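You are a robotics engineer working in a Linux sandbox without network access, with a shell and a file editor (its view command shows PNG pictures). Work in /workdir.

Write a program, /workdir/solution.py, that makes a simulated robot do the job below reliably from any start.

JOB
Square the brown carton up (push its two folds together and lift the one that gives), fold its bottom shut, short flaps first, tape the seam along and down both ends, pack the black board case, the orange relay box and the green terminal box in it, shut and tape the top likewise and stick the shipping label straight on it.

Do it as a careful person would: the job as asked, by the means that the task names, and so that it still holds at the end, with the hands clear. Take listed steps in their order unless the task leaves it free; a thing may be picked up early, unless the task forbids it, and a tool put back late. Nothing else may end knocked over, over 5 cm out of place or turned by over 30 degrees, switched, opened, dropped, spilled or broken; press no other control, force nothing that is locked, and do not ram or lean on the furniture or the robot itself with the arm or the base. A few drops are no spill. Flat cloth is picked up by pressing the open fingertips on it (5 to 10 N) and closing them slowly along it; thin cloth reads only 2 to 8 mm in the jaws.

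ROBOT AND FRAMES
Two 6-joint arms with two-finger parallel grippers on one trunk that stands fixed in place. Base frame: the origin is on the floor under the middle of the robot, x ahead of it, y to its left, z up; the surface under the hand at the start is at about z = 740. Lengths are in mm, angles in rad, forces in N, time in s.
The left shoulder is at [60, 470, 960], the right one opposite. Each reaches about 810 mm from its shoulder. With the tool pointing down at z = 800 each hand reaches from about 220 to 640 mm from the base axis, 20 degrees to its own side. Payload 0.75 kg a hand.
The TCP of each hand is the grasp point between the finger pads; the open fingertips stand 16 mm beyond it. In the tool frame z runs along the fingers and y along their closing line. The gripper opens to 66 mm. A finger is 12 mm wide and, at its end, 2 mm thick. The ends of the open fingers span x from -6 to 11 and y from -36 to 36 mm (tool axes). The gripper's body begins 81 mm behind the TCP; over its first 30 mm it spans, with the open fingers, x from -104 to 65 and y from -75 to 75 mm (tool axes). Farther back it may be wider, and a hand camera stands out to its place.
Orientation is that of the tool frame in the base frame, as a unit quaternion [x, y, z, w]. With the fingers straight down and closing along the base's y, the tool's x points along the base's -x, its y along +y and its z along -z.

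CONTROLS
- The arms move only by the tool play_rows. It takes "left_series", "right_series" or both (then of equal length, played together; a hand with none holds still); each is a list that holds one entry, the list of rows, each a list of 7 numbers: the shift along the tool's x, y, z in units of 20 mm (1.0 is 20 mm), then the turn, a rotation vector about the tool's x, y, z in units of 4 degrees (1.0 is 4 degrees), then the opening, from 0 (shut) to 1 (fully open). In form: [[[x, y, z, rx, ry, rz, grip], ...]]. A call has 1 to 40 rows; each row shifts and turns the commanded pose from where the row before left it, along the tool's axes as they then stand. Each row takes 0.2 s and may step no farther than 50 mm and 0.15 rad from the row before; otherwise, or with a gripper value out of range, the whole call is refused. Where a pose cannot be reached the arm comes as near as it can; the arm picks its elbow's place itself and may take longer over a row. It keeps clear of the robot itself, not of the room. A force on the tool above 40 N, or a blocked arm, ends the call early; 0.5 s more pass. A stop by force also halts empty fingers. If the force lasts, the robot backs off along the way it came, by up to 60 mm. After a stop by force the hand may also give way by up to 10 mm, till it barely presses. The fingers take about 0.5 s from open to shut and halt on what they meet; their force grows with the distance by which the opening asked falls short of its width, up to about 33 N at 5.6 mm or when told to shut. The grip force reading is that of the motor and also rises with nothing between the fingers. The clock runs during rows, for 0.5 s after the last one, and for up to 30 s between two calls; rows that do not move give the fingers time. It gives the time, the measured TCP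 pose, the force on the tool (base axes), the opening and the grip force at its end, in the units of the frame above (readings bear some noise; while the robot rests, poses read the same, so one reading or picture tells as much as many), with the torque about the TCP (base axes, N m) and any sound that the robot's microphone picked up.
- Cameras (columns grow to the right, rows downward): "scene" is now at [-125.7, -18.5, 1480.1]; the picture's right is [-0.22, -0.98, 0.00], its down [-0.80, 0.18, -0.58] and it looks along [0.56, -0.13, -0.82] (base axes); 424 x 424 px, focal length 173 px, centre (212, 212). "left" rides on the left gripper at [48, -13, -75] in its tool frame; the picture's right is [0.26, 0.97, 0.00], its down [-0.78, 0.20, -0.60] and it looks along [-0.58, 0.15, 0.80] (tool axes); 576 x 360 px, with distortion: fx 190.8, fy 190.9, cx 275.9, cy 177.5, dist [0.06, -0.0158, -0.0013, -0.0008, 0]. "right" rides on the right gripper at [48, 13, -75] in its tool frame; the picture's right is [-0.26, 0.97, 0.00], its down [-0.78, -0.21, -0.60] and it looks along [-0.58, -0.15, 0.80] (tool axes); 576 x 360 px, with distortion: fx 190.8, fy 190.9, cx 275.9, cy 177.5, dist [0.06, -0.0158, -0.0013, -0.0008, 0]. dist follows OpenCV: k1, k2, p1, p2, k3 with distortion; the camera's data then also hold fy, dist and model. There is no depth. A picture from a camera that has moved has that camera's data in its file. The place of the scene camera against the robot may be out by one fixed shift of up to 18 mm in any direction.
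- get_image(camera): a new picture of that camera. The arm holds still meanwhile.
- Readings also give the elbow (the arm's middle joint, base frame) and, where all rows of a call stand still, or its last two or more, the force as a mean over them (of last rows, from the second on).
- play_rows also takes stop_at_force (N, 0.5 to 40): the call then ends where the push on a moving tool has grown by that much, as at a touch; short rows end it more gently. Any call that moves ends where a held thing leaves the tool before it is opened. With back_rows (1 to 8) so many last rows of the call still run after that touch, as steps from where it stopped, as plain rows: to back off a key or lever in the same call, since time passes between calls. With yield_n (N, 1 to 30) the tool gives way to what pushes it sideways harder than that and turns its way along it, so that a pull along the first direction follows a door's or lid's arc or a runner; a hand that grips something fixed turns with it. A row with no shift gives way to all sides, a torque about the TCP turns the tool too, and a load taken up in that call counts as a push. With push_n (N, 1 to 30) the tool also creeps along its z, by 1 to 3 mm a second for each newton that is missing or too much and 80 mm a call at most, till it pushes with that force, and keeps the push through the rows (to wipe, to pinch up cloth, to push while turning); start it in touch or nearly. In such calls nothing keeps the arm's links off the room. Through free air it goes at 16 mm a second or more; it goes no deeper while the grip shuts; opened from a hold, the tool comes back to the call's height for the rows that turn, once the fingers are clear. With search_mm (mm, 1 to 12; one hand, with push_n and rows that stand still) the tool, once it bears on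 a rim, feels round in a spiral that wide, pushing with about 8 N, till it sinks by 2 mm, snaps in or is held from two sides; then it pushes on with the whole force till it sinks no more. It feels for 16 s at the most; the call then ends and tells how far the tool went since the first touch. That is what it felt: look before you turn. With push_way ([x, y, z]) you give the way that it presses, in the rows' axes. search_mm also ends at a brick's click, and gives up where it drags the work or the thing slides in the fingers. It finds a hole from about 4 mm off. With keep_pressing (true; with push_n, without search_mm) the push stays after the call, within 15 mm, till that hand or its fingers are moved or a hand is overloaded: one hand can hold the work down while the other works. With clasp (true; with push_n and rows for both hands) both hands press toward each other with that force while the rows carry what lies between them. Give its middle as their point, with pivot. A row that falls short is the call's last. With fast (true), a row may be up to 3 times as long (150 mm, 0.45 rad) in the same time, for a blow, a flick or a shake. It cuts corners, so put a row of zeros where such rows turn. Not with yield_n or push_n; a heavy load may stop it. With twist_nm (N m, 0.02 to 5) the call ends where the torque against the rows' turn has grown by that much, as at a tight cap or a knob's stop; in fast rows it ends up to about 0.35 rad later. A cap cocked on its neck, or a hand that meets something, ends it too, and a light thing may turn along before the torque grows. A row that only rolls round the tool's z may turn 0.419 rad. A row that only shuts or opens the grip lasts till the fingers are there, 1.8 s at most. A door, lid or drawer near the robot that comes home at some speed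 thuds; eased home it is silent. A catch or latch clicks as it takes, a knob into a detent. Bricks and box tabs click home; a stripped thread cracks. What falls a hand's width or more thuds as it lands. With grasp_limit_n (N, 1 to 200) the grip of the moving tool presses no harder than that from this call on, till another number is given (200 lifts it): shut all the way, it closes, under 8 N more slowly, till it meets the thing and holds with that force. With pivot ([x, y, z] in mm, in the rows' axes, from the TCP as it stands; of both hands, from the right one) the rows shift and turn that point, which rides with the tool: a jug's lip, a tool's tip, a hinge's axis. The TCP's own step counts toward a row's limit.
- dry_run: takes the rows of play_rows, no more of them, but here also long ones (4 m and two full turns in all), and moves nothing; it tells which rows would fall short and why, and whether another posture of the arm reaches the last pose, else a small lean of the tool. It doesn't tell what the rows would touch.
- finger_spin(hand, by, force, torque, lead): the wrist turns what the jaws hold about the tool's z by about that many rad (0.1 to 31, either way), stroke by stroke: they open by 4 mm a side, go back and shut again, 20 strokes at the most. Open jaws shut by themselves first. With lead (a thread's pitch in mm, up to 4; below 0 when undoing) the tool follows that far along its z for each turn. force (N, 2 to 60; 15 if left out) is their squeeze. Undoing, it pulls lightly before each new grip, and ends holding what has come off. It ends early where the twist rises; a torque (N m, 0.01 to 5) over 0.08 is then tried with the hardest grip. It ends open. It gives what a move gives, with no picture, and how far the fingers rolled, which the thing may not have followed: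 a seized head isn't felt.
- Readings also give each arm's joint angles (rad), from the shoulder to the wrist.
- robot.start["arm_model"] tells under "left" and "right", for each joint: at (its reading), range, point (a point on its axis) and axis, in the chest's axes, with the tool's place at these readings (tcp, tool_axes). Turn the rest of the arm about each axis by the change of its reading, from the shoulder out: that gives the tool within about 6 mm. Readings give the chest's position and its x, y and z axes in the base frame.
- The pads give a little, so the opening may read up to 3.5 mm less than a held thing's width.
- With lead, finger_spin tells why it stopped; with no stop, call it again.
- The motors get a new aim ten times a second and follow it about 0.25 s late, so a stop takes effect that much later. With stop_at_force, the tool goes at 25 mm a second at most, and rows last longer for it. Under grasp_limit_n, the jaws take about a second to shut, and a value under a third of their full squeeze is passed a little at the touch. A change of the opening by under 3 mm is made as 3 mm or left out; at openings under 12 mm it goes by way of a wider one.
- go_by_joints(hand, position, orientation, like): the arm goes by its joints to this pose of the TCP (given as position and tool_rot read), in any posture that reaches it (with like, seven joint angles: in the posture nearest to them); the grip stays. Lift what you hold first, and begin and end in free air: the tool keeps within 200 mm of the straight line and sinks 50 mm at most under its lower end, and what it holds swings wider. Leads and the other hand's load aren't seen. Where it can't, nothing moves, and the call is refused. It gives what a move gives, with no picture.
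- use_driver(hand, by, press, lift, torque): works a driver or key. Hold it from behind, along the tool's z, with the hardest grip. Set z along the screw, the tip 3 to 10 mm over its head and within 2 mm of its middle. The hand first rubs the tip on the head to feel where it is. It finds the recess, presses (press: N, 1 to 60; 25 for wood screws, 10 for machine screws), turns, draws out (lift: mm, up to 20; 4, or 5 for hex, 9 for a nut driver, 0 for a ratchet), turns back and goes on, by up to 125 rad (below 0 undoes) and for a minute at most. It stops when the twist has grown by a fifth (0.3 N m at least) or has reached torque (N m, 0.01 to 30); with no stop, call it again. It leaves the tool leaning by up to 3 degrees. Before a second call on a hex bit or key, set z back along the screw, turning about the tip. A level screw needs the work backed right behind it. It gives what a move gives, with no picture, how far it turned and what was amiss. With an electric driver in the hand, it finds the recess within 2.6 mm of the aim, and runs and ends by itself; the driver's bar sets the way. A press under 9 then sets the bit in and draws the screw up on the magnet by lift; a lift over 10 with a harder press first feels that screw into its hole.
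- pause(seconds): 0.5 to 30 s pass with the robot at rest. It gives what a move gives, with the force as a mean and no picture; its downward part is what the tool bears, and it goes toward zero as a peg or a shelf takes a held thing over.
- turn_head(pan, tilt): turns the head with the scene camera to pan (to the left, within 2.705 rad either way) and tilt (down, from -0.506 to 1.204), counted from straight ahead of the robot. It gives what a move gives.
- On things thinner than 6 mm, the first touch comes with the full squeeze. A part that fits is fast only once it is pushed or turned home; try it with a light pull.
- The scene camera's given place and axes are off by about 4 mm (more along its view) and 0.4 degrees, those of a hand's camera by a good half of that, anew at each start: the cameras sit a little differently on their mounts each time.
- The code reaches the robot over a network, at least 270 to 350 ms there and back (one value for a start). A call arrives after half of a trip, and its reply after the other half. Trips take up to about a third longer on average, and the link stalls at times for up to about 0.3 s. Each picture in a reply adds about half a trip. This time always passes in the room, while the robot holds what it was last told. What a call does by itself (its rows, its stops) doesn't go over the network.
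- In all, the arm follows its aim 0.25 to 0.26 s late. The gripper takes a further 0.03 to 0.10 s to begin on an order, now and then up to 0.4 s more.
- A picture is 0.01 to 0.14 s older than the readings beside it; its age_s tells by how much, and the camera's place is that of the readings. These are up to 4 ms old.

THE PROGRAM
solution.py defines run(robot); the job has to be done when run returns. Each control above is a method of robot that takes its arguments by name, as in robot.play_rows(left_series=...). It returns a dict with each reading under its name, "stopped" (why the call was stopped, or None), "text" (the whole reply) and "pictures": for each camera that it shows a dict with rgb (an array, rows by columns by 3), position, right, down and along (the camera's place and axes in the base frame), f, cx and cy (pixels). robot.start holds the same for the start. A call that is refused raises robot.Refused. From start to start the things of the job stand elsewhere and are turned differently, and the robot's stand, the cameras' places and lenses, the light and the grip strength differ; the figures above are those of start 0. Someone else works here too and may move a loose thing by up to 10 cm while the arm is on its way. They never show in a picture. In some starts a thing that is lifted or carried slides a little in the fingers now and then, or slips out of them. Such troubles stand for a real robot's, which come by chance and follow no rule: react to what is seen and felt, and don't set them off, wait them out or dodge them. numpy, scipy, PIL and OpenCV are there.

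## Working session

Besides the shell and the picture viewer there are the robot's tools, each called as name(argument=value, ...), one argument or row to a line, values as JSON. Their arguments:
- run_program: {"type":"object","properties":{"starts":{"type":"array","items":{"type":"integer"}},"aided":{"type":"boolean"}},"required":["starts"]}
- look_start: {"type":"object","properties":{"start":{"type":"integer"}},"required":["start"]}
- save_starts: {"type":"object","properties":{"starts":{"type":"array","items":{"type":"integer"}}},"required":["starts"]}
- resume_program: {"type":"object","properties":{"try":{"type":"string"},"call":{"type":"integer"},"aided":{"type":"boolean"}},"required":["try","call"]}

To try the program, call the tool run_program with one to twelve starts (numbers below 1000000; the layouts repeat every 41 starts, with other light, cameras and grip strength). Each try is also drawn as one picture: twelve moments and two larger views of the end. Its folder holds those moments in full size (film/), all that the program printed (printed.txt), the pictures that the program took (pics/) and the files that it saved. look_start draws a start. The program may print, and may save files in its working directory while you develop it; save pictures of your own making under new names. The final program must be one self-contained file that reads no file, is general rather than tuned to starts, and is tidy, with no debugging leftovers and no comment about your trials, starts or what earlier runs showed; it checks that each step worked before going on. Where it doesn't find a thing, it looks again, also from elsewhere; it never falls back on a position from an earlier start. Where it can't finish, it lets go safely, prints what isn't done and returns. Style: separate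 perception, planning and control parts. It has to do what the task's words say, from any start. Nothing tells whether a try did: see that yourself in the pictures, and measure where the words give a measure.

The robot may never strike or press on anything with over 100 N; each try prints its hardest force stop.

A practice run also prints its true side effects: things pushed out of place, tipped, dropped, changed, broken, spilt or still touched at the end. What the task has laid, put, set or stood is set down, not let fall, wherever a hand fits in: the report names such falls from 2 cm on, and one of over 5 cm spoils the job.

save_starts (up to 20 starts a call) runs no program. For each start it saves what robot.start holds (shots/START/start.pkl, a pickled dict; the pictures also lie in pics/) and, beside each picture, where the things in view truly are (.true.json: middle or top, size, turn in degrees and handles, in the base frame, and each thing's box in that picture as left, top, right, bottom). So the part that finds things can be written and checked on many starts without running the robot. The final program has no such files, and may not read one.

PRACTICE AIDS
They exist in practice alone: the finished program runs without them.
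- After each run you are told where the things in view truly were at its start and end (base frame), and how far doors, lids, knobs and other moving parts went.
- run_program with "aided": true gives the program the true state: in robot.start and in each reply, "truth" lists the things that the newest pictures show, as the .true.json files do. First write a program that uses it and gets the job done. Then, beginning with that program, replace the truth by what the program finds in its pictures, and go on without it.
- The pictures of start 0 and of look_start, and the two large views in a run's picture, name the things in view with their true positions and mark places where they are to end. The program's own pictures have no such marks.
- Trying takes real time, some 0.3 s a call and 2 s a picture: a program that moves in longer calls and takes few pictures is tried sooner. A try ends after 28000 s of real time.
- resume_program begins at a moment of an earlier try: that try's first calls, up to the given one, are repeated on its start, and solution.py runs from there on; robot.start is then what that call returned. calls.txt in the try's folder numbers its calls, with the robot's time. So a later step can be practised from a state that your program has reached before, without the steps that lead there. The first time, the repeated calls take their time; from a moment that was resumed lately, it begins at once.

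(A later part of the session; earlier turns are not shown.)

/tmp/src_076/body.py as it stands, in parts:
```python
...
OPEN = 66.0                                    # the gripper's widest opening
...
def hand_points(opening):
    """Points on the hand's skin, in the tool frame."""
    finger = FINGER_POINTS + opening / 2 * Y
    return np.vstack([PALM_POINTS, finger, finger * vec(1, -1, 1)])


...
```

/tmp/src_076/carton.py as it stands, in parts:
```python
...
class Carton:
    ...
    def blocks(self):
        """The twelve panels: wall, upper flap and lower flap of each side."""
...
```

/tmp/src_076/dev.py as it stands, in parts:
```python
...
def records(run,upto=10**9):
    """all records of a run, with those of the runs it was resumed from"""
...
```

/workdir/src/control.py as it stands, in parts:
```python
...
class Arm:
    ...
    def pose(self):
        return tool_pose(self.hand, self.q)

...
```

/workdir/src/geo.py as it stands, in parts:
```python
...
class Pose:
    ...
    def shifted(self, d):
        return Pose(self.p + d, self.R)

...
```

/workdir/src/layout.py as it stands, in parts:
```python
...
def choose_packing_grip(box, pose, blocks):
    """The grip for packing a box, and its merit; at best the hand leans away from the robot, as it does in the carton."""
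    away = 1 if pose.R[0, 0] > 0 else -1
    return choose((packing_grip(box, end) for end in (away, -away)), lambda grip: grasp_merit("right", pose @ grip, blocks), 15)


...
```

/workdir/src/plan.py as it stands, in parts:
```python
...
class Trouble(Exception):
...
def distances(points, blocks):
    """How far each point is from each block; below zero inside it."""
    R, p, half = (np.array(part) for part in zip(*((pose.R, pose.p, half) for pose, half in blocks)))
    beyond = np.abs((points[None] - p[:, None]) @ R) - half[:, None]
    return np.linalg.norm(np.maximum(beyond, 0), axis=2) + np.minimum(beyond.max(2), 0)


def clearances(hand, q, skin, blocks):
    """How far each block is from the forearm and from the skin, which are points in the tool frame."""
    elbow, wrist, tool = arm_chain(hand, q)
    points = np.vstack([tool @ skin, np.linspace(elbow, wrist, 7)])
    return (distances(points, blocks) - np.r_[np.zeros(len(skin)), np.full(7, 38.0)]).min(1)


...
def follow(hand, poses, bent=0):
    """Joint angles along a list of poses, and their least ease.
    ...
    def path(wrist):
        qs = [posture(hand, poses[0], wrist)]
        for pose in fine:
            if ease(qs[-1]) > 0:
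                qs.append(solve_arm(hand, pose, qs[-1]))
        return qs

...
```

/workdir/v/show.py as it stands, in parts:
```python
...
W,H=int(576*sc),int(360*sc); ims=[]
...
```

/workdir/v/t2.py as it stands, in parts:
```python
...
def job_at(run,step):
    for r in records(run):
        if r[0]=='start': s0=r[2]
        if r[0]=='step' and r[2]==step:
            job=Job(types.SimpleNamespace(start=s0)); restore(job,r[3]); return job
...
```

View /workdir/v/a.png

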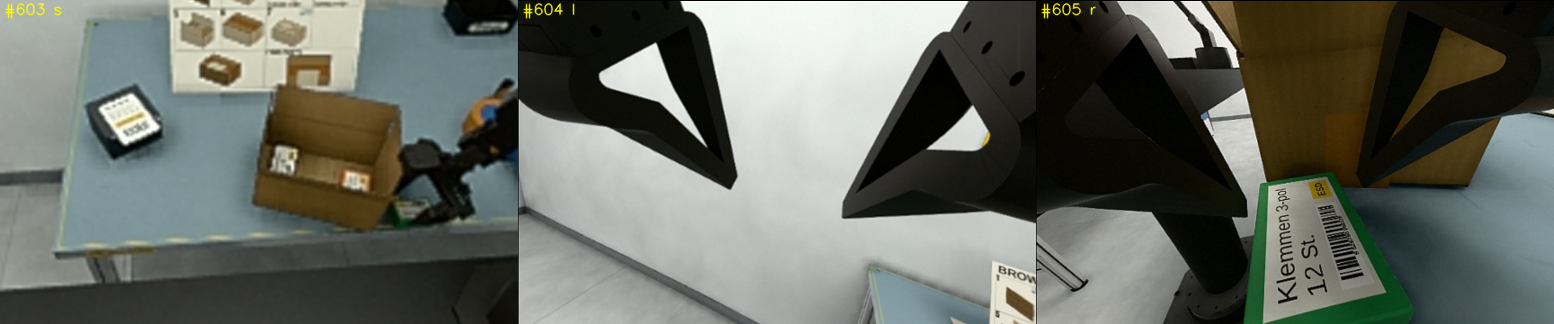

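```bash
cd /workdir && cat src/eyes.py src/hands.py src/see.py
```

```text
# ---------------------------------------------------------------- control: looking
class Eyes:
    """Takes pictures and keeps what is known of the bench up to date with them."""

    def __init__(self, rig, world):
        self.rig, self.world = rig, world

    def seeing(self, view, *wanted):
        """The view, knowing that the arms and all known things but the wanted ones may stand in its way."""
        view = copy.copy(view)
        view.hidden = self.world.blocks(*wanted)
        for hand, arm in self.rig.arms.items():
            view.hidden += finger_blocks(arm.pose, arm.gap) if hand == view.camera else arm_blocks(hand, arm.q, arm.gap)
            view.hidden += self.world.load(hand, arm.pose, *wanted)
        return view

    def views(self, cameras, *wanted):
        return [self.seeing(self.rig.look(camera), *wanted) for camera in cameras]

    def flat_carton(self, view):
        """Search a view of the whole bench for the flat carton."""
        carton, likeness = search_carton(self.seeing(view, Carton), Carton(np.zeros(3)), *WHOLE_BENCH, np.arange(-180, 0, 8.0))
        if likeness > 0.55:
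            self.world.carton = carton
        return likeness > 0.55

    def calibrate(self, views):
        """Learn the joints' zeros and the cameras' mounts and colours from views of the flat carton, and which way round it lies."""
        parts, flat, agreements = calibrate(views, self.world.carton)
        close = [view for view in views if view.camera != "scene"]
        if slot_darkness(close, other_way_round(flat)) > slot_darkness(close, flat):
            parts, flat, agreements = calibrate(views, other_way_round(flat))
        if np.percentile(agreements, 15) < 0.5:
            raise Trouble("the views of the flat carton do not agree")
        for camera, (zero, self.rig.mounts[camera]) in parts.items():
            self.rig.gains[camera] = self.rig.gains[camera] * white_balance([view for view in views if view.camera == camera], flat)
            if camera in HANDS:
                self.rig.arms[camera].calibrate(zero)
        self.world.carton = flat

    def bench(self):
        self.world.map = BenchMap(*self.views(["scene"]), points_on(self.world.blocks(Carton)))

    def carton(self, view, guesses, give=5.0):
        """Find the carton in a view, near one of the states that it may be in; the first is the likeliest."""
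        view = self.seeing(view, Carton)

        def fits():
            first, *others = (fit_carton([view], guess, give) for guess in guesses)
            yield max([first] + [fit for fit in others if fit[1] > first[1] + 0.04], key=lambda fit: fit[1])
            for guess in guesses:
                start, _ = search_carton(view, guess, guess.place[:2], NEARBY, guess.place[2] + np.arange(-48, 49, 8))
                yield fit_carton([view], start, give)

        (carton, _), agree = choose(fits(), lambda fit: fit[1], 0.72)
        if agree > 0.58:
            self.world.carton = carton
        return agree > 0.58

    def thing(self, view, *shapes):
        """Find a thing, in the likest of these shapes, on the bench in a view: near where it was, else anywhere."""
        view, places, bench = self.seeing(view, *shapes), self.world.places, self.world.map
        regions = [(places[shape].p[:2], NEARBY) for shape in shapes if shape in places] + BENCH_PARTS
        finds = (max(((*search_thing(view, shape, *region), shape) for shape in shapes), key=lambda find: find[1]) for region in regions)
        found, likeness = choose((find for find in finds if not bench or bench.free(find[0].p[None]) > -10), lambda find: find[1], 0.82)
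        if likeness > 0.75:
            pose, _, shape = found
            fitted, agree = fit_thing([view], shape, pose)
            for other in shapes:
                places.pop(other, None)
            places[shape] = fitted if agree > 0.5 else pose
        return likeness > 0.75

    def closely(self, shape, hand):
        """Whether a hand's camera shows a thing about where it was; it is then known more exactly."""
        pose, agree = fit_thing(self.views([hand], shape), shape, self.world.places[shape])
        if agree > 0.45:
            self.world.places[shape] = pose
        return agree > 0.45

    def gun_grip(self):
        """The right tool's pose on the gun in its fingers."""
        own = self.rig.look("right").coarse()
        grip, agree = fit_gun_grip(self.views(["scene", "left"], GUN) + [own], self.rig.arms["right"].pose, self.world.loads["right"][1])
        if agree > 0.35:
            self.world.loads["right"] = GUN, grip
        return self.world.loads["right"][1]

    def share(self, camera, points, paint, *wanted):
        return share_of(*self.views([camera], *wanted), points, paint)
# ---------------------------------------------------------------- control: moving through the room
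LOW_THINGS = block((200, -1500, 600), (1100, 600, BENCH + 60))          # what may lie on the bench unseen
FAR_THINGS = block((600, -1500, 600), (1100, 600, BENCH + 270))         # and stand at its back


class Hands:
    """Takes the arms through plans, and through free air to where those begin."""

    def __init__(self, rig, world):
        self.rig, self.world, self.arms = rig, world, rig.arms

    def obstacles(self, hand):
        other = self.arms["left" if hand == "right" else "right"]
        return (FURNITURE + [LOW_THINGS, self.world.map.leaflet if self.world.map else FAR_THINGS] + self.world.blocks()
                + arm_blocks(other.hand, other.goal, other.gap) + self.world.load(other.hand, other.target))

    def travel(self, hand, q, margin=25, rest=0):
        arm, blocks = self.arms[hand], self.obstacles(hand)
        skin = np.vstack([hand_points(arm.gap)] + [points_on([item]) for item in self.world.load(hand, Pose())])
        if arm.goal[4] * q[4] < 0:
            self.rig.swing(hand, find_route(hand, arm.goal, hub(arm.goal), skin, blocks, margin))
            self.rig.jump(hand, hub(q))
        self.rig.swing(hand, find_route(hand, arm.goal, q, skin, blocks, margin), rest)

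    def park(self, *hands):
        for arm in map(self.arms.get, hands):
            if not np.allclose(arm.goal, PARK, atol=0.1):
                self.travel(arm.hand, PARK, 40)
            if not arm.exact:
                self.rig.jump(arm.hand, PARK + 0.05 * np.eye(6)[4])

    def approach(self, plan):
        """Bring the hands to where a plan begins, in postures that last through it."""
        hands = [hand for hand in HANDS if course(plan[:1], hand)]
        for hand in hands:
            path, room = follow_plan(hand, plan, self.arms[hand].goal[4] * (hand in self.world.loads))
            opening = course(plan, hand)[0][1]
            if room <= 0:
                raise Trouble(f"the {hand} arm cannot reach all the way")
            if hand not in self.world.loads and opening != self.arms[hand].opening:
                self.rig.move(**{hand: opening})
            self.travel(hand, path[0])
        self.rig.settle(*hands)

    def perform(self, plan):
        for stage in plan:
            self.rig.move(**stage)

    def run(self, plan):
        self.approach(plan)
        self.perform(plan[1:])

    def point_camera(self, hand, points, eye):
        """Show some points to a free hand's camera, from near that eye; whether that can be done."""
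        q = viewpoint(hand, self.arms[hand].goal, points, eye, self.obstacles(hand))
        if q is not None:
            self.rig.move(**{hand: OPEN})
            self.travel(hand, q, rest=1)
        return q is not None

    def back_off(self, hand, mm=60):
        """Stop pushing, open the fingers a little if they hold something, and draw the hand back."""
        arm = self.arms[hand]
        if arm.gap > arm.opening + 1:
            self.rig.move(**{hand: (arm.gap + 27, NO_PUSH)}, rest=1)
        self.world.loads.pop(hand, None)
        ways = ([arm.pose.backed(15 * share), arm.pose.backed(mm * share).shifted(mm * (1 - share) * Z)] for share in (1, 0.5, 0))
        way, _ = choose(ways, lambda way: joint_room(solve_arm(hand, way[-1], arm.goal)), 0.02)
        self.rig.move(**{hand: [(way[0], NO_PUSH), way[1]]}, pace=10)
# ---------------------------------------------------------------- perception: the things on the bench
ZERO_SPREAD = np.radians(vec(2, 2, 2, 4, 3, 3))
MOUNT_SPREAD = vec(2.3, 2.3, 4, 0.25, 0.25, 0.25)
HEAD_SPREAD = vec(11, 11, 12, 0.4, 0.4, 0.4)
WHOLE_BENCH = vec(485, -180), vec(235, 570)    # its middle and half its size
BENCH_PARTS = [(vec(485, y), vec(235, 150)) for y in (240, -40, -320, -600)]
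NEARBY = vec(130, 130)


def small_pose(x):
    return Pose(x[:3], from_rotvec(np.radians(x[3:])))


def agreement(counts, least=20):
    """The share of an outline that the views bear out."""
    agree, in_view = counts.sum(0)
    return agree / max(in_view, least)


def calibrate(views, carton):
    """From views of the flat carton: each camera's joint zeros and mount, the carton, and how well each view agrees."""
    def parts(p):
        return {"left": (p[3:9], small_pose(p[9:15])), "right": (p[15:21], small_pose(p[21:27])), "scene": (None, small_pose(p[27:]))}

    def cameras(p):
        found = parts(p)
        return [view.calibrated(*found[view.camera]) for view in views]

    spread = np.r_[15, 15, 3, ZERO_SPREAD, MOUNT_SPREAD, ZERO_SPREAD, MOUNT_SPREAD, HEAD_SPREAD]
    p, counts = fit_outline(views, lambda p: carton.but(place=p[:3]).painted(), np.r_[carton.place, np.zeros(30)], spread,
                            (36, 28, 20, 14, 10, 6, 4, 3), cameras)
    for view, pose in zip(views, cameras(p)):
        view.pose = pose
    return parts(p), carton.but(place=p[:3]), counts[:, 0] / np.maximum(counts[:, 1], 30)


def white_balance(views, flat):
    """The gains with which one camera shows the bench round the flat carton in its known colour."""
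    ring = np.vstack([lattice((-130, 280, 20), (-155, 155, 2), (0, 0, 1)), lattice((-140, 290, 2), (-130, 130, 14), (0, 0, 1))])
    rgb, seen = (np.concatenate(part) for part in zip(*(view.colours(resting(*flat.place) @ ring) for view in views)))
    return PAINTS["bench"][0] / np.median(rgb[seen & (rgb[:, 2] > rgb[:, 0])], axis=0)


def other_way_round(flat):
    return flat.but(place=np.r_[(resting(*flat.place) @ (WIDTH * X))[:2], wrap(flat.place[2] + 180)])


def slot_darkness(views, flat):
    """How much darker than the card the views are where the flat carton's slots ought to be."""
    slot = lattice((WIDTH - LENGTH / 2, 0, 1), (60, 115, 12), (12, 0, 1))
    slots, ratios = np.vstack([slot, slot * vec(1, -1, 1)]), [1.0]
    for view in views:
        rgb, seen = zip(*(view.colours(resting(*flat.place) @ (slots + offset * X)) for offset in (-16, 16, -3, -1, 1, 3)))
        value = np.mean(rgb, axis=2)
        ratios += list((value[2:].min(0) / (value[:2].min(0) + 1))[seen[0] & seen[1]])
    return 1 - np.median(ratios)


def search_carton(view, carton, middle, spread, turns):
    place, likeness = search(view, lambda *p: carton.but(place=p).painted(), carton.pose.p[2], middle, spread, turns)
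    return carton.but(place=place), likeness


def fit_carton(views, carton, give=5.0):
    """The carton as the views show it near where it is thought to be, its corner within give degrees; and their agreement."""
    def changed(p):
        return carton.but(place=p[:3], angle=p[3], upper=tuple(p[4:]))

    flaps = np.where((np.array(carton.upper) > 80) | (carton.stance == LYING), 0.1, 6)
    p, counts = fit_outline(views, lambda p: changed(p).painted(), np.r_[carton.place, carton.angle, carton.upper],
                            np.r_[12, 12, 4, give, flaps], (30, 20, 12, 7, 4, 3))
    return changed(p), agreement(counts, 60)


def search_thing(view, shape, middle, spread):
    place, likeness = search(view, lambda *p: shape.painted(resting(*p)), BENCH + 0.8 * shape.size[2], middle, spread,
                             np.arange(0, shape.period, 12.0))
    return resting(*place), likeness


def fit_thing(views, shape, pose):
    """A thing that lies level, as the views show it near that pose; and their agreement. Their height may be a little out."""
    p, counts = fit_outline(views, lambda p: shape.painted(pose @ Pose(p[:3], rot(Z, p[3]))), np.zeros(4), vec(3, 3, 2, 3),
                            (20, 14, 9, 6, 4, 3), spacing=4.0)
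    return pose @ Pose((*p[:2], 0), rot(Z, p[3])), agreement(counts)


def fit_gun_grip(views, tool, grip):
    """The tool's pose on the gun that it holds; the gun mostly pivots about the closing line. And the views' agreement."""
    last = grip.inv() @ GUN_GRIP
    guess = np.r_[last.p, np.degrees(rotvec(last.R))] * vec(1, 0, 1, 0, 1, 0)
    p, counts = fit_outline(views, lambda p: GUN.painted(tool @ small_pose(p) @ GUN_GRIP.inv()), guess, vec(5, 1, 4, 2, 7, 1),
                            (24, 16, 10, 6, 4, 3), spacing=4.0)
    return GUN_GRIP @ small_pose(p).inv(), agreement(counts)


def share_of(view, points, paint):
    """The share of those points in sight that show a paint; NaN if few are in sight."""
    rgb, seen = view.colours(points, 12 if paint == "black" else 35)
    red, green, blue = rgb[seen].T
    shows = {"tape": blue < 0.36 * red, "lit tape": (blue < 0.3 * red) & (red > 125),
             "lit card": (blue > 0.42 * red) & (blue < 0.7 * red) & (red > 115), "print": (blue > 0.75 * red) & (red > 80),
             "orange": green < 0.6 * red, "green": green > 1.3 * red, "black": (blue > 0.7 * red) & (red < 70)}[paint]
    return shows.mean() if seen.sum() > len(points) / 4 else np.nan


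def tape_spots(carton):
    """Points that the tape has to cover: on the seam, on the left end and on the right end."""
    down = lattice((LENGTH / 2 + BOARD, 0, 1), (-8, 8, 3), (-42, -14, 6))
    return [carton.top @ points for points in (lattice((-100, 100, 21), (-8, 8, 3), (0, 0, 1)), down * vec(-1, 1, 1), down)]


def label_spots(share):
    """Points on that share of a label's length and width."""
    return LABEL.size * share * lattice((-0.5, 0.5, 9), (-0.5, 0.5, 7), (0, 0, 1))


class BenchMap:
    """The bench top as a view shows it round the things on it, given as points, and the leaflet that stands at its back."""
    LOW, HIGH, CELL = vec(100, -1000), vec(900, 550), 5.0

    def __init__(self, view, things):
        rgb, places = view.from_above(BENCH, self.LOW, self.HIGH, self.CELL)
        value = rgb.sum(2) + 1
        tint = (rgb[..., 2] - rgb[..., 0]) / value
        covered = rays_hit([(pose, half + 14) for pose, half in view.hidden], view.pose.p, places.reshape(-1, 3)).reshape(tint.shape)
        x, y = places[..., 0], places[..., 1]
        middle = ~covered & (np.abs(x - 450) < 130) & (np.abs(y + 250) < 420) & (tint > 0.03)
        bare = (np.abs(tint - np.median(tint[middle])) < 0.042) & (value > 0.5 * np.median(value[middle]))
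        other = cv2.morphologyEx(np.uint8(~bare & ~covered), cv2.MORPH_OPEN, np.ones((9, 15))) > 0
        back = other & (x > 520) & (y > -480) & (y < 60)
        foot = x[back].min() if back.any() else self.HIGH[0]
        side = y[back & (x < foot + 70)].max() if back.any() else 0
        self.leaflet = Pose((foot, side - 230, BENCH), rot(Y, 27)) @ Pose((100, 0, 120)), vec(100, 230, 180)
        _, patches = cv2.connectedComponents(cv2.morphologyEx(np.uint8(bare & ~covered), cv2.MORPH_OPEN, np.ones((5, 5))))
        top = places[np.isin(patches, patches[middle & (patches > 0)])]
        self.near, self.left = np.percentile(top[:, 0], 0.5) - 5, max(top[:, 1].max() + 5, things[:, 1].max() - 10)

    def free(self, points):
        """How far each point lies within the bench's near and left edges."""
        return np.minimum(points[:, 0] - self.near, self.left - points[:, 1])


class World:
    """What is known of the bench: the carton, the things that rest on it and the things in the hands."""

    def __init__(self):
        self.carton, self.map = None, None
        self.places = {}                       # a shape's pose
        self.loads = {}                        # for a hand: a shape and the tool's pose on it

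    def blocks(self, *without):
        blocks = [] if self.carton is None or Carton in without else self.carton.blocks()
        return blocks + [item for shape, pose in self.places.items() if shape not in without for item in placed(pose, shape.hull)]

    def box(self, name):
        """The shape in which a box lies on the bench; None if it is not known to lie there."""
        return next((box for box in BOXES[name] if box in self.places), None)

    def load(self, hand, tool, *without):
        """The blocks of what a hand holds when its tool is there."""
        shape, grip = self.loads.get(hand, (None, None))
        return [] if shape is None or shape in without else placed(tool @ grip.inv(), shape.hull)
```

```bash
cd /workdir && python3 v/show.py 079_start19 2 1.2 598 614 o 2>/dev/null; for r in 076 079; do grep -h "closely" runs/${r}_*/log.txt | grep -c . ; grep "closely.*NO" runs/${r}_*/log.txt; done; grep -h "closely" runs/07[69]_*/log.txt | grep -v tape | awk '{print $NF}' | sort | uniq -c | awk '{printf "%s:%s ",$2,$1}'
```

```text
[598, 614]
123
runs/076_start18/log.txt:*564 closely orange(335 -38 155) err(-72 16 -1) NO f0.20 
runs/076_start7/log.txt:*382 closely orange(337 -36 155) err(51 22 0) NO f0.17 
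132
runs/079_start15/log.txt:*113 closely orange(318 65 75) err(43 -58 -1) NO f0.09 
runs/079_start19/log.txt:*598 closely green(303 -415 90) err(-6 -3 -1) NO f0.38 
runs/079_start19/log.txt:*614 closely green(302 -414 90) err(-7 -2 -1) NO f0.39 
runs/079_start19/log.txt:*631 closely green(302 -414 90) err(-7 -2 -1) NO f0.43 
runs/079_start38/log.txt:*75 closely orange(349 -96 104) err(-54 -20 7) NO f0.00 
f0.00:1 f0.09:1 f0.17:1 f0.20:1 f0.38:1 f0.39:1 f0.43:1 f0.52:1 f0.69:1 f0.73:2 f0.74:1 f0.77:2 f0.78:2 f0.79:1 f0.80:2 f0.81:3 f0.82:1 f0.83:2 f0.85:4 f0.87:4 f0.88:5 f0.89:1 f0.90:4 f0.94:3 f0.95:2 f0.96:1 f0.97:15 f0.98:17 f0.99:8 f1.00:69 
```

View /workdir/v/a.png

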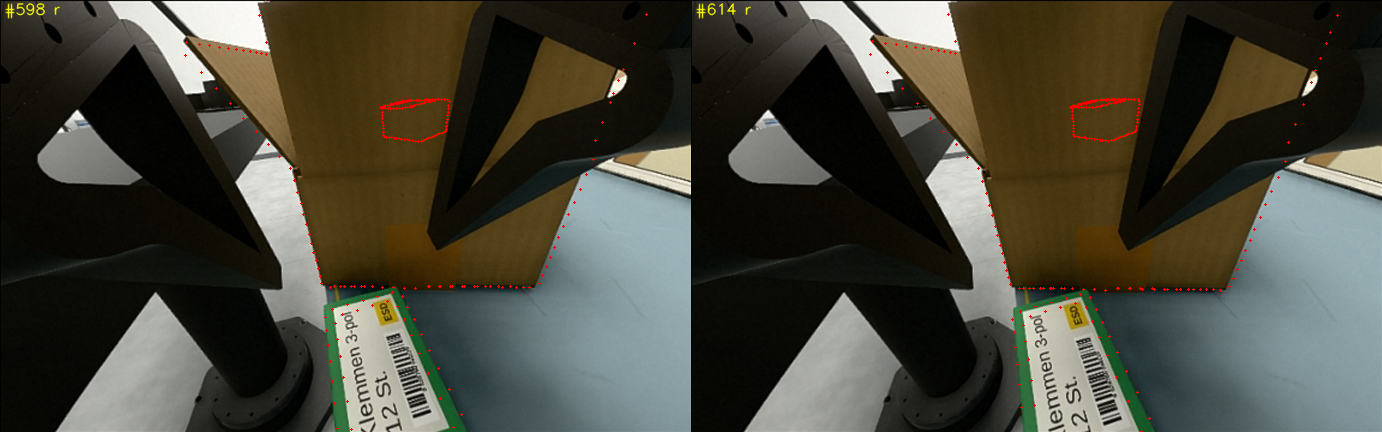

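```bash
cd /workdir && cat src/body.py; python3 - <<'E' 2>&1 | tail -30
import sys; sys.path.insert(0,'/workdir/v')
from t2 import *
job=job_at('079_start19',10); W=job.world
box=W.box('green terminal box'); pose=W.places[box]; blocks=W.blocks(box)+job.layout.fixed
grip,m=choose_packing_grip(box,pose,blocks); print(m, W.carton)
tool=pose@grip; path,room=follow('right',[tool.shifted(65*Z),tool]); print(room,clearances('right',path[-1],hand_points(OPEN),blocks).round())
P=tool@hand_points(OPEN); d=distances(P,blocks); i=np.unravel_index(d.argmin(),d.shape); print(i,hand_points(OPEN)[i[1]],P[i[1]])
for r in records('079_start19'):
    if r[0]=='call' and r[1] in (601,602,617,618): print(r[1],[(t['name'][13:],t['now']) for t in r[4]['truth'] if 'now' in t], r[4]['right_position'],r[4]['right_wrist_force'],r[4]['right_ft_torque'])
E
grep -h -i "force\|hardest" runs/079_start19/printed.txt | head -5; python3 v/show.py 079_start19 2 1.3 603 619 z450 @310,-380,830 2>/dev/null
```

```text
# ---------------------------------------------------------------- models: the robot's body
OPEN = 66.0                                    # the gripper's widest opening
FINGER_POINTS = np.vstack([lattice((-back, fore, 2), (0, thick, 2), (z, z, 1)) for z, back, fore, thick in
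                           ((16, 4, 8, 2), (-4, 11, 15, 8), (-24, 18, 22, 14), (-45, 25, 30, 20), (-68, 25, 28, 24))])
PALM_POINTS = np.vstack([lattice((-20, 20, 2), (-75, 75, 7), (-81, -105, 2)),        # the fingers' rail
                         lattice((45, 68, 2), (-28, 28, 3), (-72, -95, 2)),          # the camera
                         lattice((-104, -40, 3), (-25, 25, 2), (-90, -150, 3)),      # the bracket behind
                         lattice((-32, 32, 2), (-32, 32, 2), (-130, -220, 4))])      # the wrist
HAND_BLOCKS = [block((-20, -75, -105), (68, 75, -78)), block((-104, -32, -225), (32, 32, -90))]
CAMERA = {hand: Pose((48, 13 * s, -75), axes(vec(-0.58, -0.15 * s, 0.8), x=vec(-0.26 * s, 0.97, 0)))
          for hand, s in SENSE.items()}


def hand_points(opening):
    """Points on the hand's skin, in the tool frame."""
    finger = FINGER_POINTS + opening / 2 * Y
    return np.vstack([PALM_POINTS, finger, finger * vec(1, -1, 1)])


def finger_blocks(tool, opening):
    return [(tool @ Pose((2, side * (opening / 2 + thick / 2), z)), vec(wide, thick / 2 + 1, long)) for side in (-1, 1)
            for z, long, wide, thick in ((6, 11, 12, 8), (-17, 12, 19, 16), (-55, 26, 27, 28))]


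def arm_blocks(hand, q, opening):
    """Blocks that hold a whole arm."""
    elbow, wrist, tool = arm_chain(hand, q)
    blocks = finger_blocks(tool, opening) + [(tool @ pose, half) for pose, half in HAND_BLOCKS]
    for a, b in ((SHOULDER[hand], elbow), (elbow, wrist)):
        blocks.append((Pose((a + b) / 2, axes(b - a, x=vec(0.6, 0.7, 0.1))), vec(38, 38, np.linalg.norm(b - a) / 2 + 20)))
    return blocks
3.8971324176353095 Carton(place=array([ 390.4, -254.4, -110.7]), stance=49.6, angle=np.float64(92.78854370595633), upper=(np.float64(-32.570850898675666), np.float64(-0.21774643421069328), np.float64(2.3791435477012595), np.float64(10.810228097511942)))
0.42327449299188447 [ 51.  26.  35.  29.   5.  33.  56.  57.  42. 214. 193. 180. 433. 423. 160. 138. 271. 433. 423. 304.]
(np.int64(4), np.int64(43)) [-104.   25.  -90.] [ 277.2 -335.5  890. ]
601 [('right wall', 87.8), ('right top flap', 0.0), ('right bottom flap', 89.7), ('back wall', 92.2), ('back top flap', -30.2), ('front bottom flap', 89.9), ('front top flap', 1.2), ('left bottom flap', 89.7), ('left wall', 87.8), ('left top flap', -0.0)] [299.9, -398.4, 790.4] [3.2, -1.2, 4.0] [0.1, 0.2, 0.16]
602 [('right wall', 87.8), ('right bottom flap', 89.7), ('right top flap', 2.4), ('back wall', 92.2), ('front bottom flap', 89.9), ('back top flap', -30.2), ('front top flap', 1.2), ('left bottom flap', 89.7), ('left wall', 87.8), ('left top flap', -0.0)] [303.6, -391.8, 777.3] [-2.6, -0.8, 4.1] [0.4, -0.14, -0.09]
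617 [('right wall', 87.8), ('right top flap', 1.4), ('right bottom flap', 89.7), ('back wall', 92.2), ('front bottom flap', 89.9), ('back top flap', -30.2), ('front top flap', 1.2), ('left bottom flap', 89.7), ('left top flap', -0.0)] [301.0, -398.1, 790.4] [2.0, -0.7, 5.1] [0.08, 0.2, 0.16]
618 [('right wall', 87.8), ('right bottom flap', 89.7), ('right top flap', 4.8), ('back wall', 92.2), ('front bottom flap', 89.9), ('back top flap', -30.2), ('front top flap', 1.2), ('left bottom flap', 89.7), ('left top flap', -0.0)] [304.8, -389.8, 777.3] [-0.8, 1.1, 2.6] [0.37, -0.16, -0.1]
[603, 619]
```

View /workdir/v/a.png

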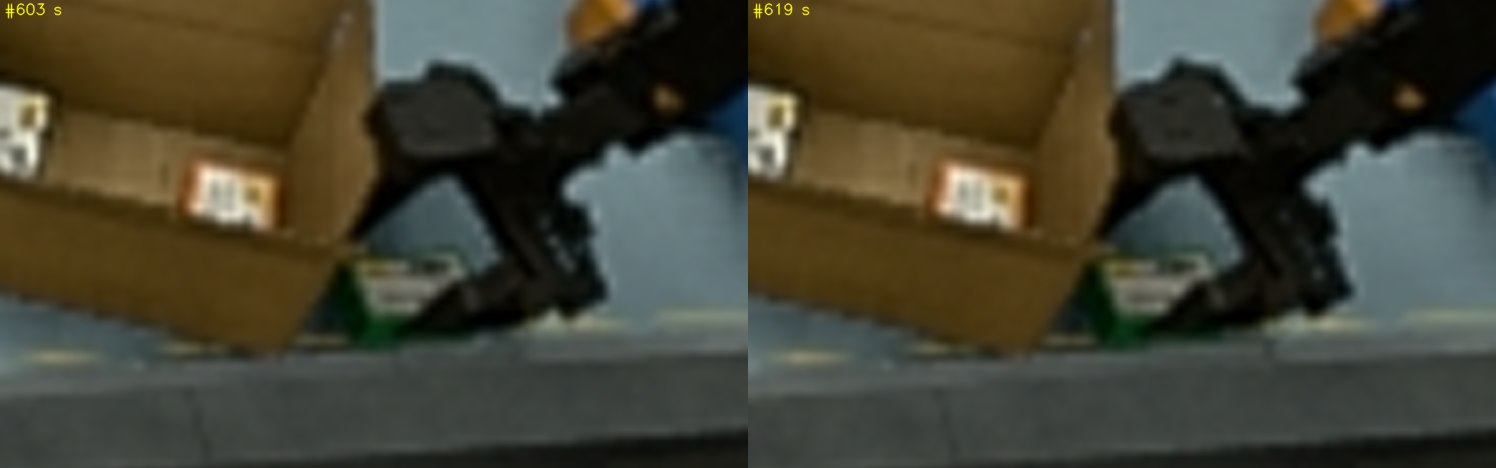

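```bash
cd /workdir && ./lg 79_27 2>/dev/null | grep -v "auto pic" | grep "^\*\|^!\|^@\||" | awk '/^@1/,/^@3/' | cut -c1-170 | head -90
```

```text
@1 find the other things (#42, 111 s, cpu 7)
*43 carton ly (577 -254 -94) a2 (0 -0 0 0) f0.98
*44 thing label(563 -30 -8) s0.42 s0.90 f0.97
*45 thing tape(526 -620 12) s0.18 s0.40 s0.44 s0.92 f0.90 4s
*46 thing green(364 32 128) err(-1 4 -2) s0.81 s0.93 f0.67
*47 thing orange(406 -77 157) err(0 4 0) s0.64 s0.93 f0.74
*48 thing black(583 120 123) err(-0 6 -0) s0.94 f0.51
*49 bench near 295 left 185 leaflet (904 -220 802)
* layout (390 -210 -68) (385 -190 -59) (385 -255 -110)
@2 square the carton up (#49, 111 s, cpu 15)
*50 carton ly (577 -254 -94) a2 (0 -0 0 0) f0.99 f0.99 f0.99 f0.52 f0.53 f0.99 f0.52 f0.39
*51 carton ly (577 -254 -94) a2 (0 -0 0 0) f0.99
*52 thing tape(527 -620 12) s0.92 f0.90
*53 thing black(584 120 124) err(1 6 1) s0.94 f0.55
*54 thing green(364 32 131) err(-1 4 1) s0.94 f0.64
*55 thing orange(406 -77 157) err(0 4 0) s0.93 f0.75
*58 closely orange(402 -79 157) err(-4 2 0) f1.00
#66 L(391 -74 813) e(-1 0 1)0 F(4 -9 -8) g49.3 |orange (404 -80 805) y-23 t1
#67 L(375 -4 893) e(-65 -65 81)113 g49.3 |orange (376 -9 883) y172 t45
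#68 L(438 62 809) e(-2 1 -3)0 g49.3 |orange (444 49 803) y-91 t0
#70 L(441 61 814) e(1 0 2)0 g49.3 |orange (447 48 808) y-91 t0
#72 L(440 62 772) e(-0 1 -2)0 g49.3 |orange (446 49 766) y-91 t0
#74 L(440 59 763) e(0 -2 1)0 g49.3 |orange (448 47 758) y-90 t0
*78 thing orange(448 52 93) err(-0 5 3) s0.92 f0.73
*84 carton ly (577 -254 -94) a2 (0 -0 0 0) err(-1 5 -1 -0) a2 f0.98
#86 R(365 -266 768) e(9 -3 5)1 F(9 3 5) |carton (384 -194 742) y-96 t0
#87 R(352 -263 832) e(-4 -0 -1)1 |carton (379 -192 742) y-96 t0
*89 carton ly (378 -187 -96) a2 (0 -0 0 0) f1.00
*90 thing tape(527 -620 12) s0.92 f0.91
*91 thing black(584 120 123) err(1 6 -0) s0.94 f0.55
*92 thing orange(447 53 94) err(-1 6 4) s0.91 f0.73
*93 thing green(363 33 126) err(-2 5 -4) s0.90 f0.64
*95 carton ly (378 -188 -96) a2 (0 -0 0 -0) err(-0 4 -1 0) a2 f1.00
#97 R(366 -262 768) e(9 0 5)2 F(10 3 3) |carton (376 -191 742) y-96 t0
#98 R(356 -262 831) e(-1 0 -2)0 |carton (373 -190 742) y-96 t0
*100 carton ly (372 -186 -96) a2 (0 -0 0 0) f0.98
*101 thing tape(527 -620 12) s0.93 f0.90
*102 thing black(583 120 123) err(0 6 -0) s0.94 f0.55
*103 thing orange(448 51 90) err(0 4 0) s0.91 f0.72
*104 thing green(364 33 126) err(-1 5 -4) s0.90 f0.65
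*107 carton ly (372 -186 -96) a2 (0 -0 0 0) err(-1 4 -1 0) a2 f0.97
#108 R(365 -263 767) e(2 -0 4)1 F(-5 -3 26) |carton (376 -188 742) y-96 t0
#109 R(410 -278 768) e(-6 14 5)2 F(-15 0 24) |carton (420 -203 742) y-95 t0
#110 R(416 -294 831) e(-1 -2 -1)0 |carton (427 -211 742) y-96 t0
*112 carton ly (426 -206 -96) a2 (0 -0 0 -0) f1.00
*113 thing tape(527 -620 12) s0.92 f0.90
*114 thing black(583 120 123) err(0 6 -0) s0.94 f0.55
*115 thing orange(448 52 92) err(0 5 2) s0.92 f0.70
*116 thing green(364 33 126) err(-1 5 -4) s0.90 f0.64
*121 carton ly (426 -206 -96) a2 (0 -0 0 -0) err(-1 5 -0 0) a2 f0.99
#123 R(368 -266 768) e(11 -3 5)1 F(9 1 6) |carton (377 -192 742) y-96 t0
#124 R(357 -263 832) e(0 -1 -1)0 |carton (373 -190 742) y-96 t0
*126 carton ly (372 -185 -96) a2 (0 -0 0 -0) f0.97
*127 thing tape(527 -620 12) s0.93 f0.90
*128 thing black(583 120 123) err(0 6 -0) s0.94 f0.54
*129 thing orange(448 52 92) err(0 5 2) s0.92 f0.70
*130 thing green(364 33 126) err(-1 5 -4) s0.90 f0.64
*132 carton ly (372 -185 -96) a2 (0 -0 0 -0) err(-0 5 -0 1) a2 f0.97
#133 R(366 -262 768) e(2 1 5)1 F(-4 -4 25) |carton (376 -188 742) y-96 t0
#134 R(413 -278 767) e(-4 15 4)2 F(-12 1 21) |carton (422 -203 742) y-95 t0
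#135 R(416 -293 832) e(-1 -0 -1)0 |carton (427 -210 742) y-96 t0
*137 carton ly (426 -206 -96) a2 (0 -0 0 -0) f1.00
*138 thing tape(527 -620 12) s0.92 f0.90
*139 thing black(583 120 123) err(0 6 -0) s0.94 f0.53
*140 thing orange(448 52 92) err(0 5 2) s0.92 f0.69
*141 thing green(364 33 126) err(-1 5 -4) s0.90 f0.64
*143 carton ly (426 -206 -96) a2 (0 -0 0 -0) err(-1 4 -1 -0) a2 f0.99
#145 R(366 -264 768) e(9 -2 5)2 F(9 3 4) |carton (378 -191 742) y-96 t0
#146 R(356 -261 832) e(-1 2 -1)1 |carton (374 -190 742) y-96 t0
*148 carton ly (373 -185 -96) a2 (0 -0 0 -0) f0.97
*149 thing tape(526 -620 12) s0.93 f0.91
*150 thing black(583 120 123) err(0 6 -0) s0.94 f0.55
*151 thing orange(448 52 92) err(-0 5 2) s0.92 f0.73
*152 thing green(363 33 126) err(-2 5 -4) s0.90 f0.65
*154 carton ly (373 -185 -96) a2 (0 -0 0 -0) err(-1 5 -0 0) a2 f0.96
#156 R(413 -278 767) e(-4 15 4)2 F(-11 0 20) |carton (423 -206 742) y-95 t0
#157 R(416 -292 833) e(-1 1 -0)1 |carton (425 -213 742) y-96 t0
*159 carton ly (425 -208 -96) a2 (0 -0 0 -0) f1.00
*160 thing tape(527 -620 12) s0.92 f0.90
*161 thing black(583 120 123) err(-0 6 -0) s0.94 f0.54
*162 thing orange(448 52 92) err(-0 5 2) s0.92 f0.74
*163 thing green(364 33 126) err(-1 5 -4) s0.90 f0.64
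*168 carton ly (424 -208 -96) a2 (0 -0 0 -0) err(-0 5 -1 0) a2 f1.00
#170 R(366 -264 768) e(9 -1 5)1 F(9 2 6) |carton (377 -192 742) y-96 t0
#171 R(355 -261 834) e(-2 1 1)1 |carton (373 -190 742) y-96 t0
! at drag:2358 < square_up:2367
! Trouble: the flat carton does not come to its place
@2 square the carton up (#176, 411 s, cpu 49)
*177 carton ly (371 -185 -96) a2 (0 -0 0 -0) f0.97 f0.97 f0.98 f0.51 f0.38 f0.97 f0.50 f0.20
*178 carton ly (371 -185 -96) a2 (0 -0 0 -0) f0.98
```

```bash
cd /workdir && ./lg 79_27 596 640 2>/dev/null | grep -v "auto pic" | cut -c1-150 | head -30; python3 v/show.py 079_start27 3 0.9 44s 48s 172s 173s 275s 276s 608:612s 2>/dev/null
```

```text
10:50:22
== 079_start27
#596 L(317 -168 949) e(1 2 -1)0
#597 L(316 -171 952) e(0 -2 1)0
#598 L(314 -169 951) e(-1 0 1)0
#599 L(315 -169 950) e(-1 0 -1)0
#600 L(315 -170 908) e(-1 -0 -2)0
#601 L(278 -191 903) e(-1 1 -3)0 F(3 14 4) R(435 -129 910) e(0 1 -1)0 F(-3 -2 9) g2.3 BT=-25
#602 L(257 -204 885) e(-4 -1 -7)1 F(1 18 4) R(435 -129 910) e(0 1 -1)0 F(-2 -2 9) g2.3 BT=-55
#603 L(250 -208 876) e(-4 -0 -6)1 F(1 10 7) R(436 -128 910) e(1 2 -1)0 F(2 0 11) g2.5 BT=-66
#604 L(285 -189 911) e(-2 -1 2)0 R(436 -128 910) e(1 1 -1)0 F(2 -1 9) g2.3 BT=-32
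#605 L(287 -188 961) e(-0 -0 1)0 R(435 -129 910) e(0 1 -1)0 g2.3
#606 L(326 498 1269) e(2 2 2)0
#607 scene
*607 carton up (385 -189 -59) a92 (-33 1 1 0) err(-1 4 -0 1) a88 f0.75
#608 R(463 -256 910) e(1 1 -1)0 g2.3 |carton (462 -283 791) y-110 t90
#609 scene
*609 carton up (387 -256 -111) a92 (-35 1 3 1) err(-2 3 -1 -0) a88 f0.87
#610 R(463 -256 910) e(0 0 -1)0
#611 R(450 -278 963) e(-1 1 -1)0
@8 pack the black board case (#611, 1408 s, cpu 113)
#612 scene
*612 carton up (387 -256 -111) a92 (-35 1 3 2) err(-2 3 -0 -0) a88 f0.89
#613 scene
*613 thing black(583 120 123) err(-0 6 -0) s0.94 f0.52
! at move_box:2302 < pack:2583
! Trouble: there is no good place for the black board case
#614 R(439 -299 1016) e(-0 1 -1)0
#615 L(288 496 1315) e(2 1 0)0
#616 R(324 -497 1266) e(0 -0 -2)0
[44, 48, 609, 612]
```

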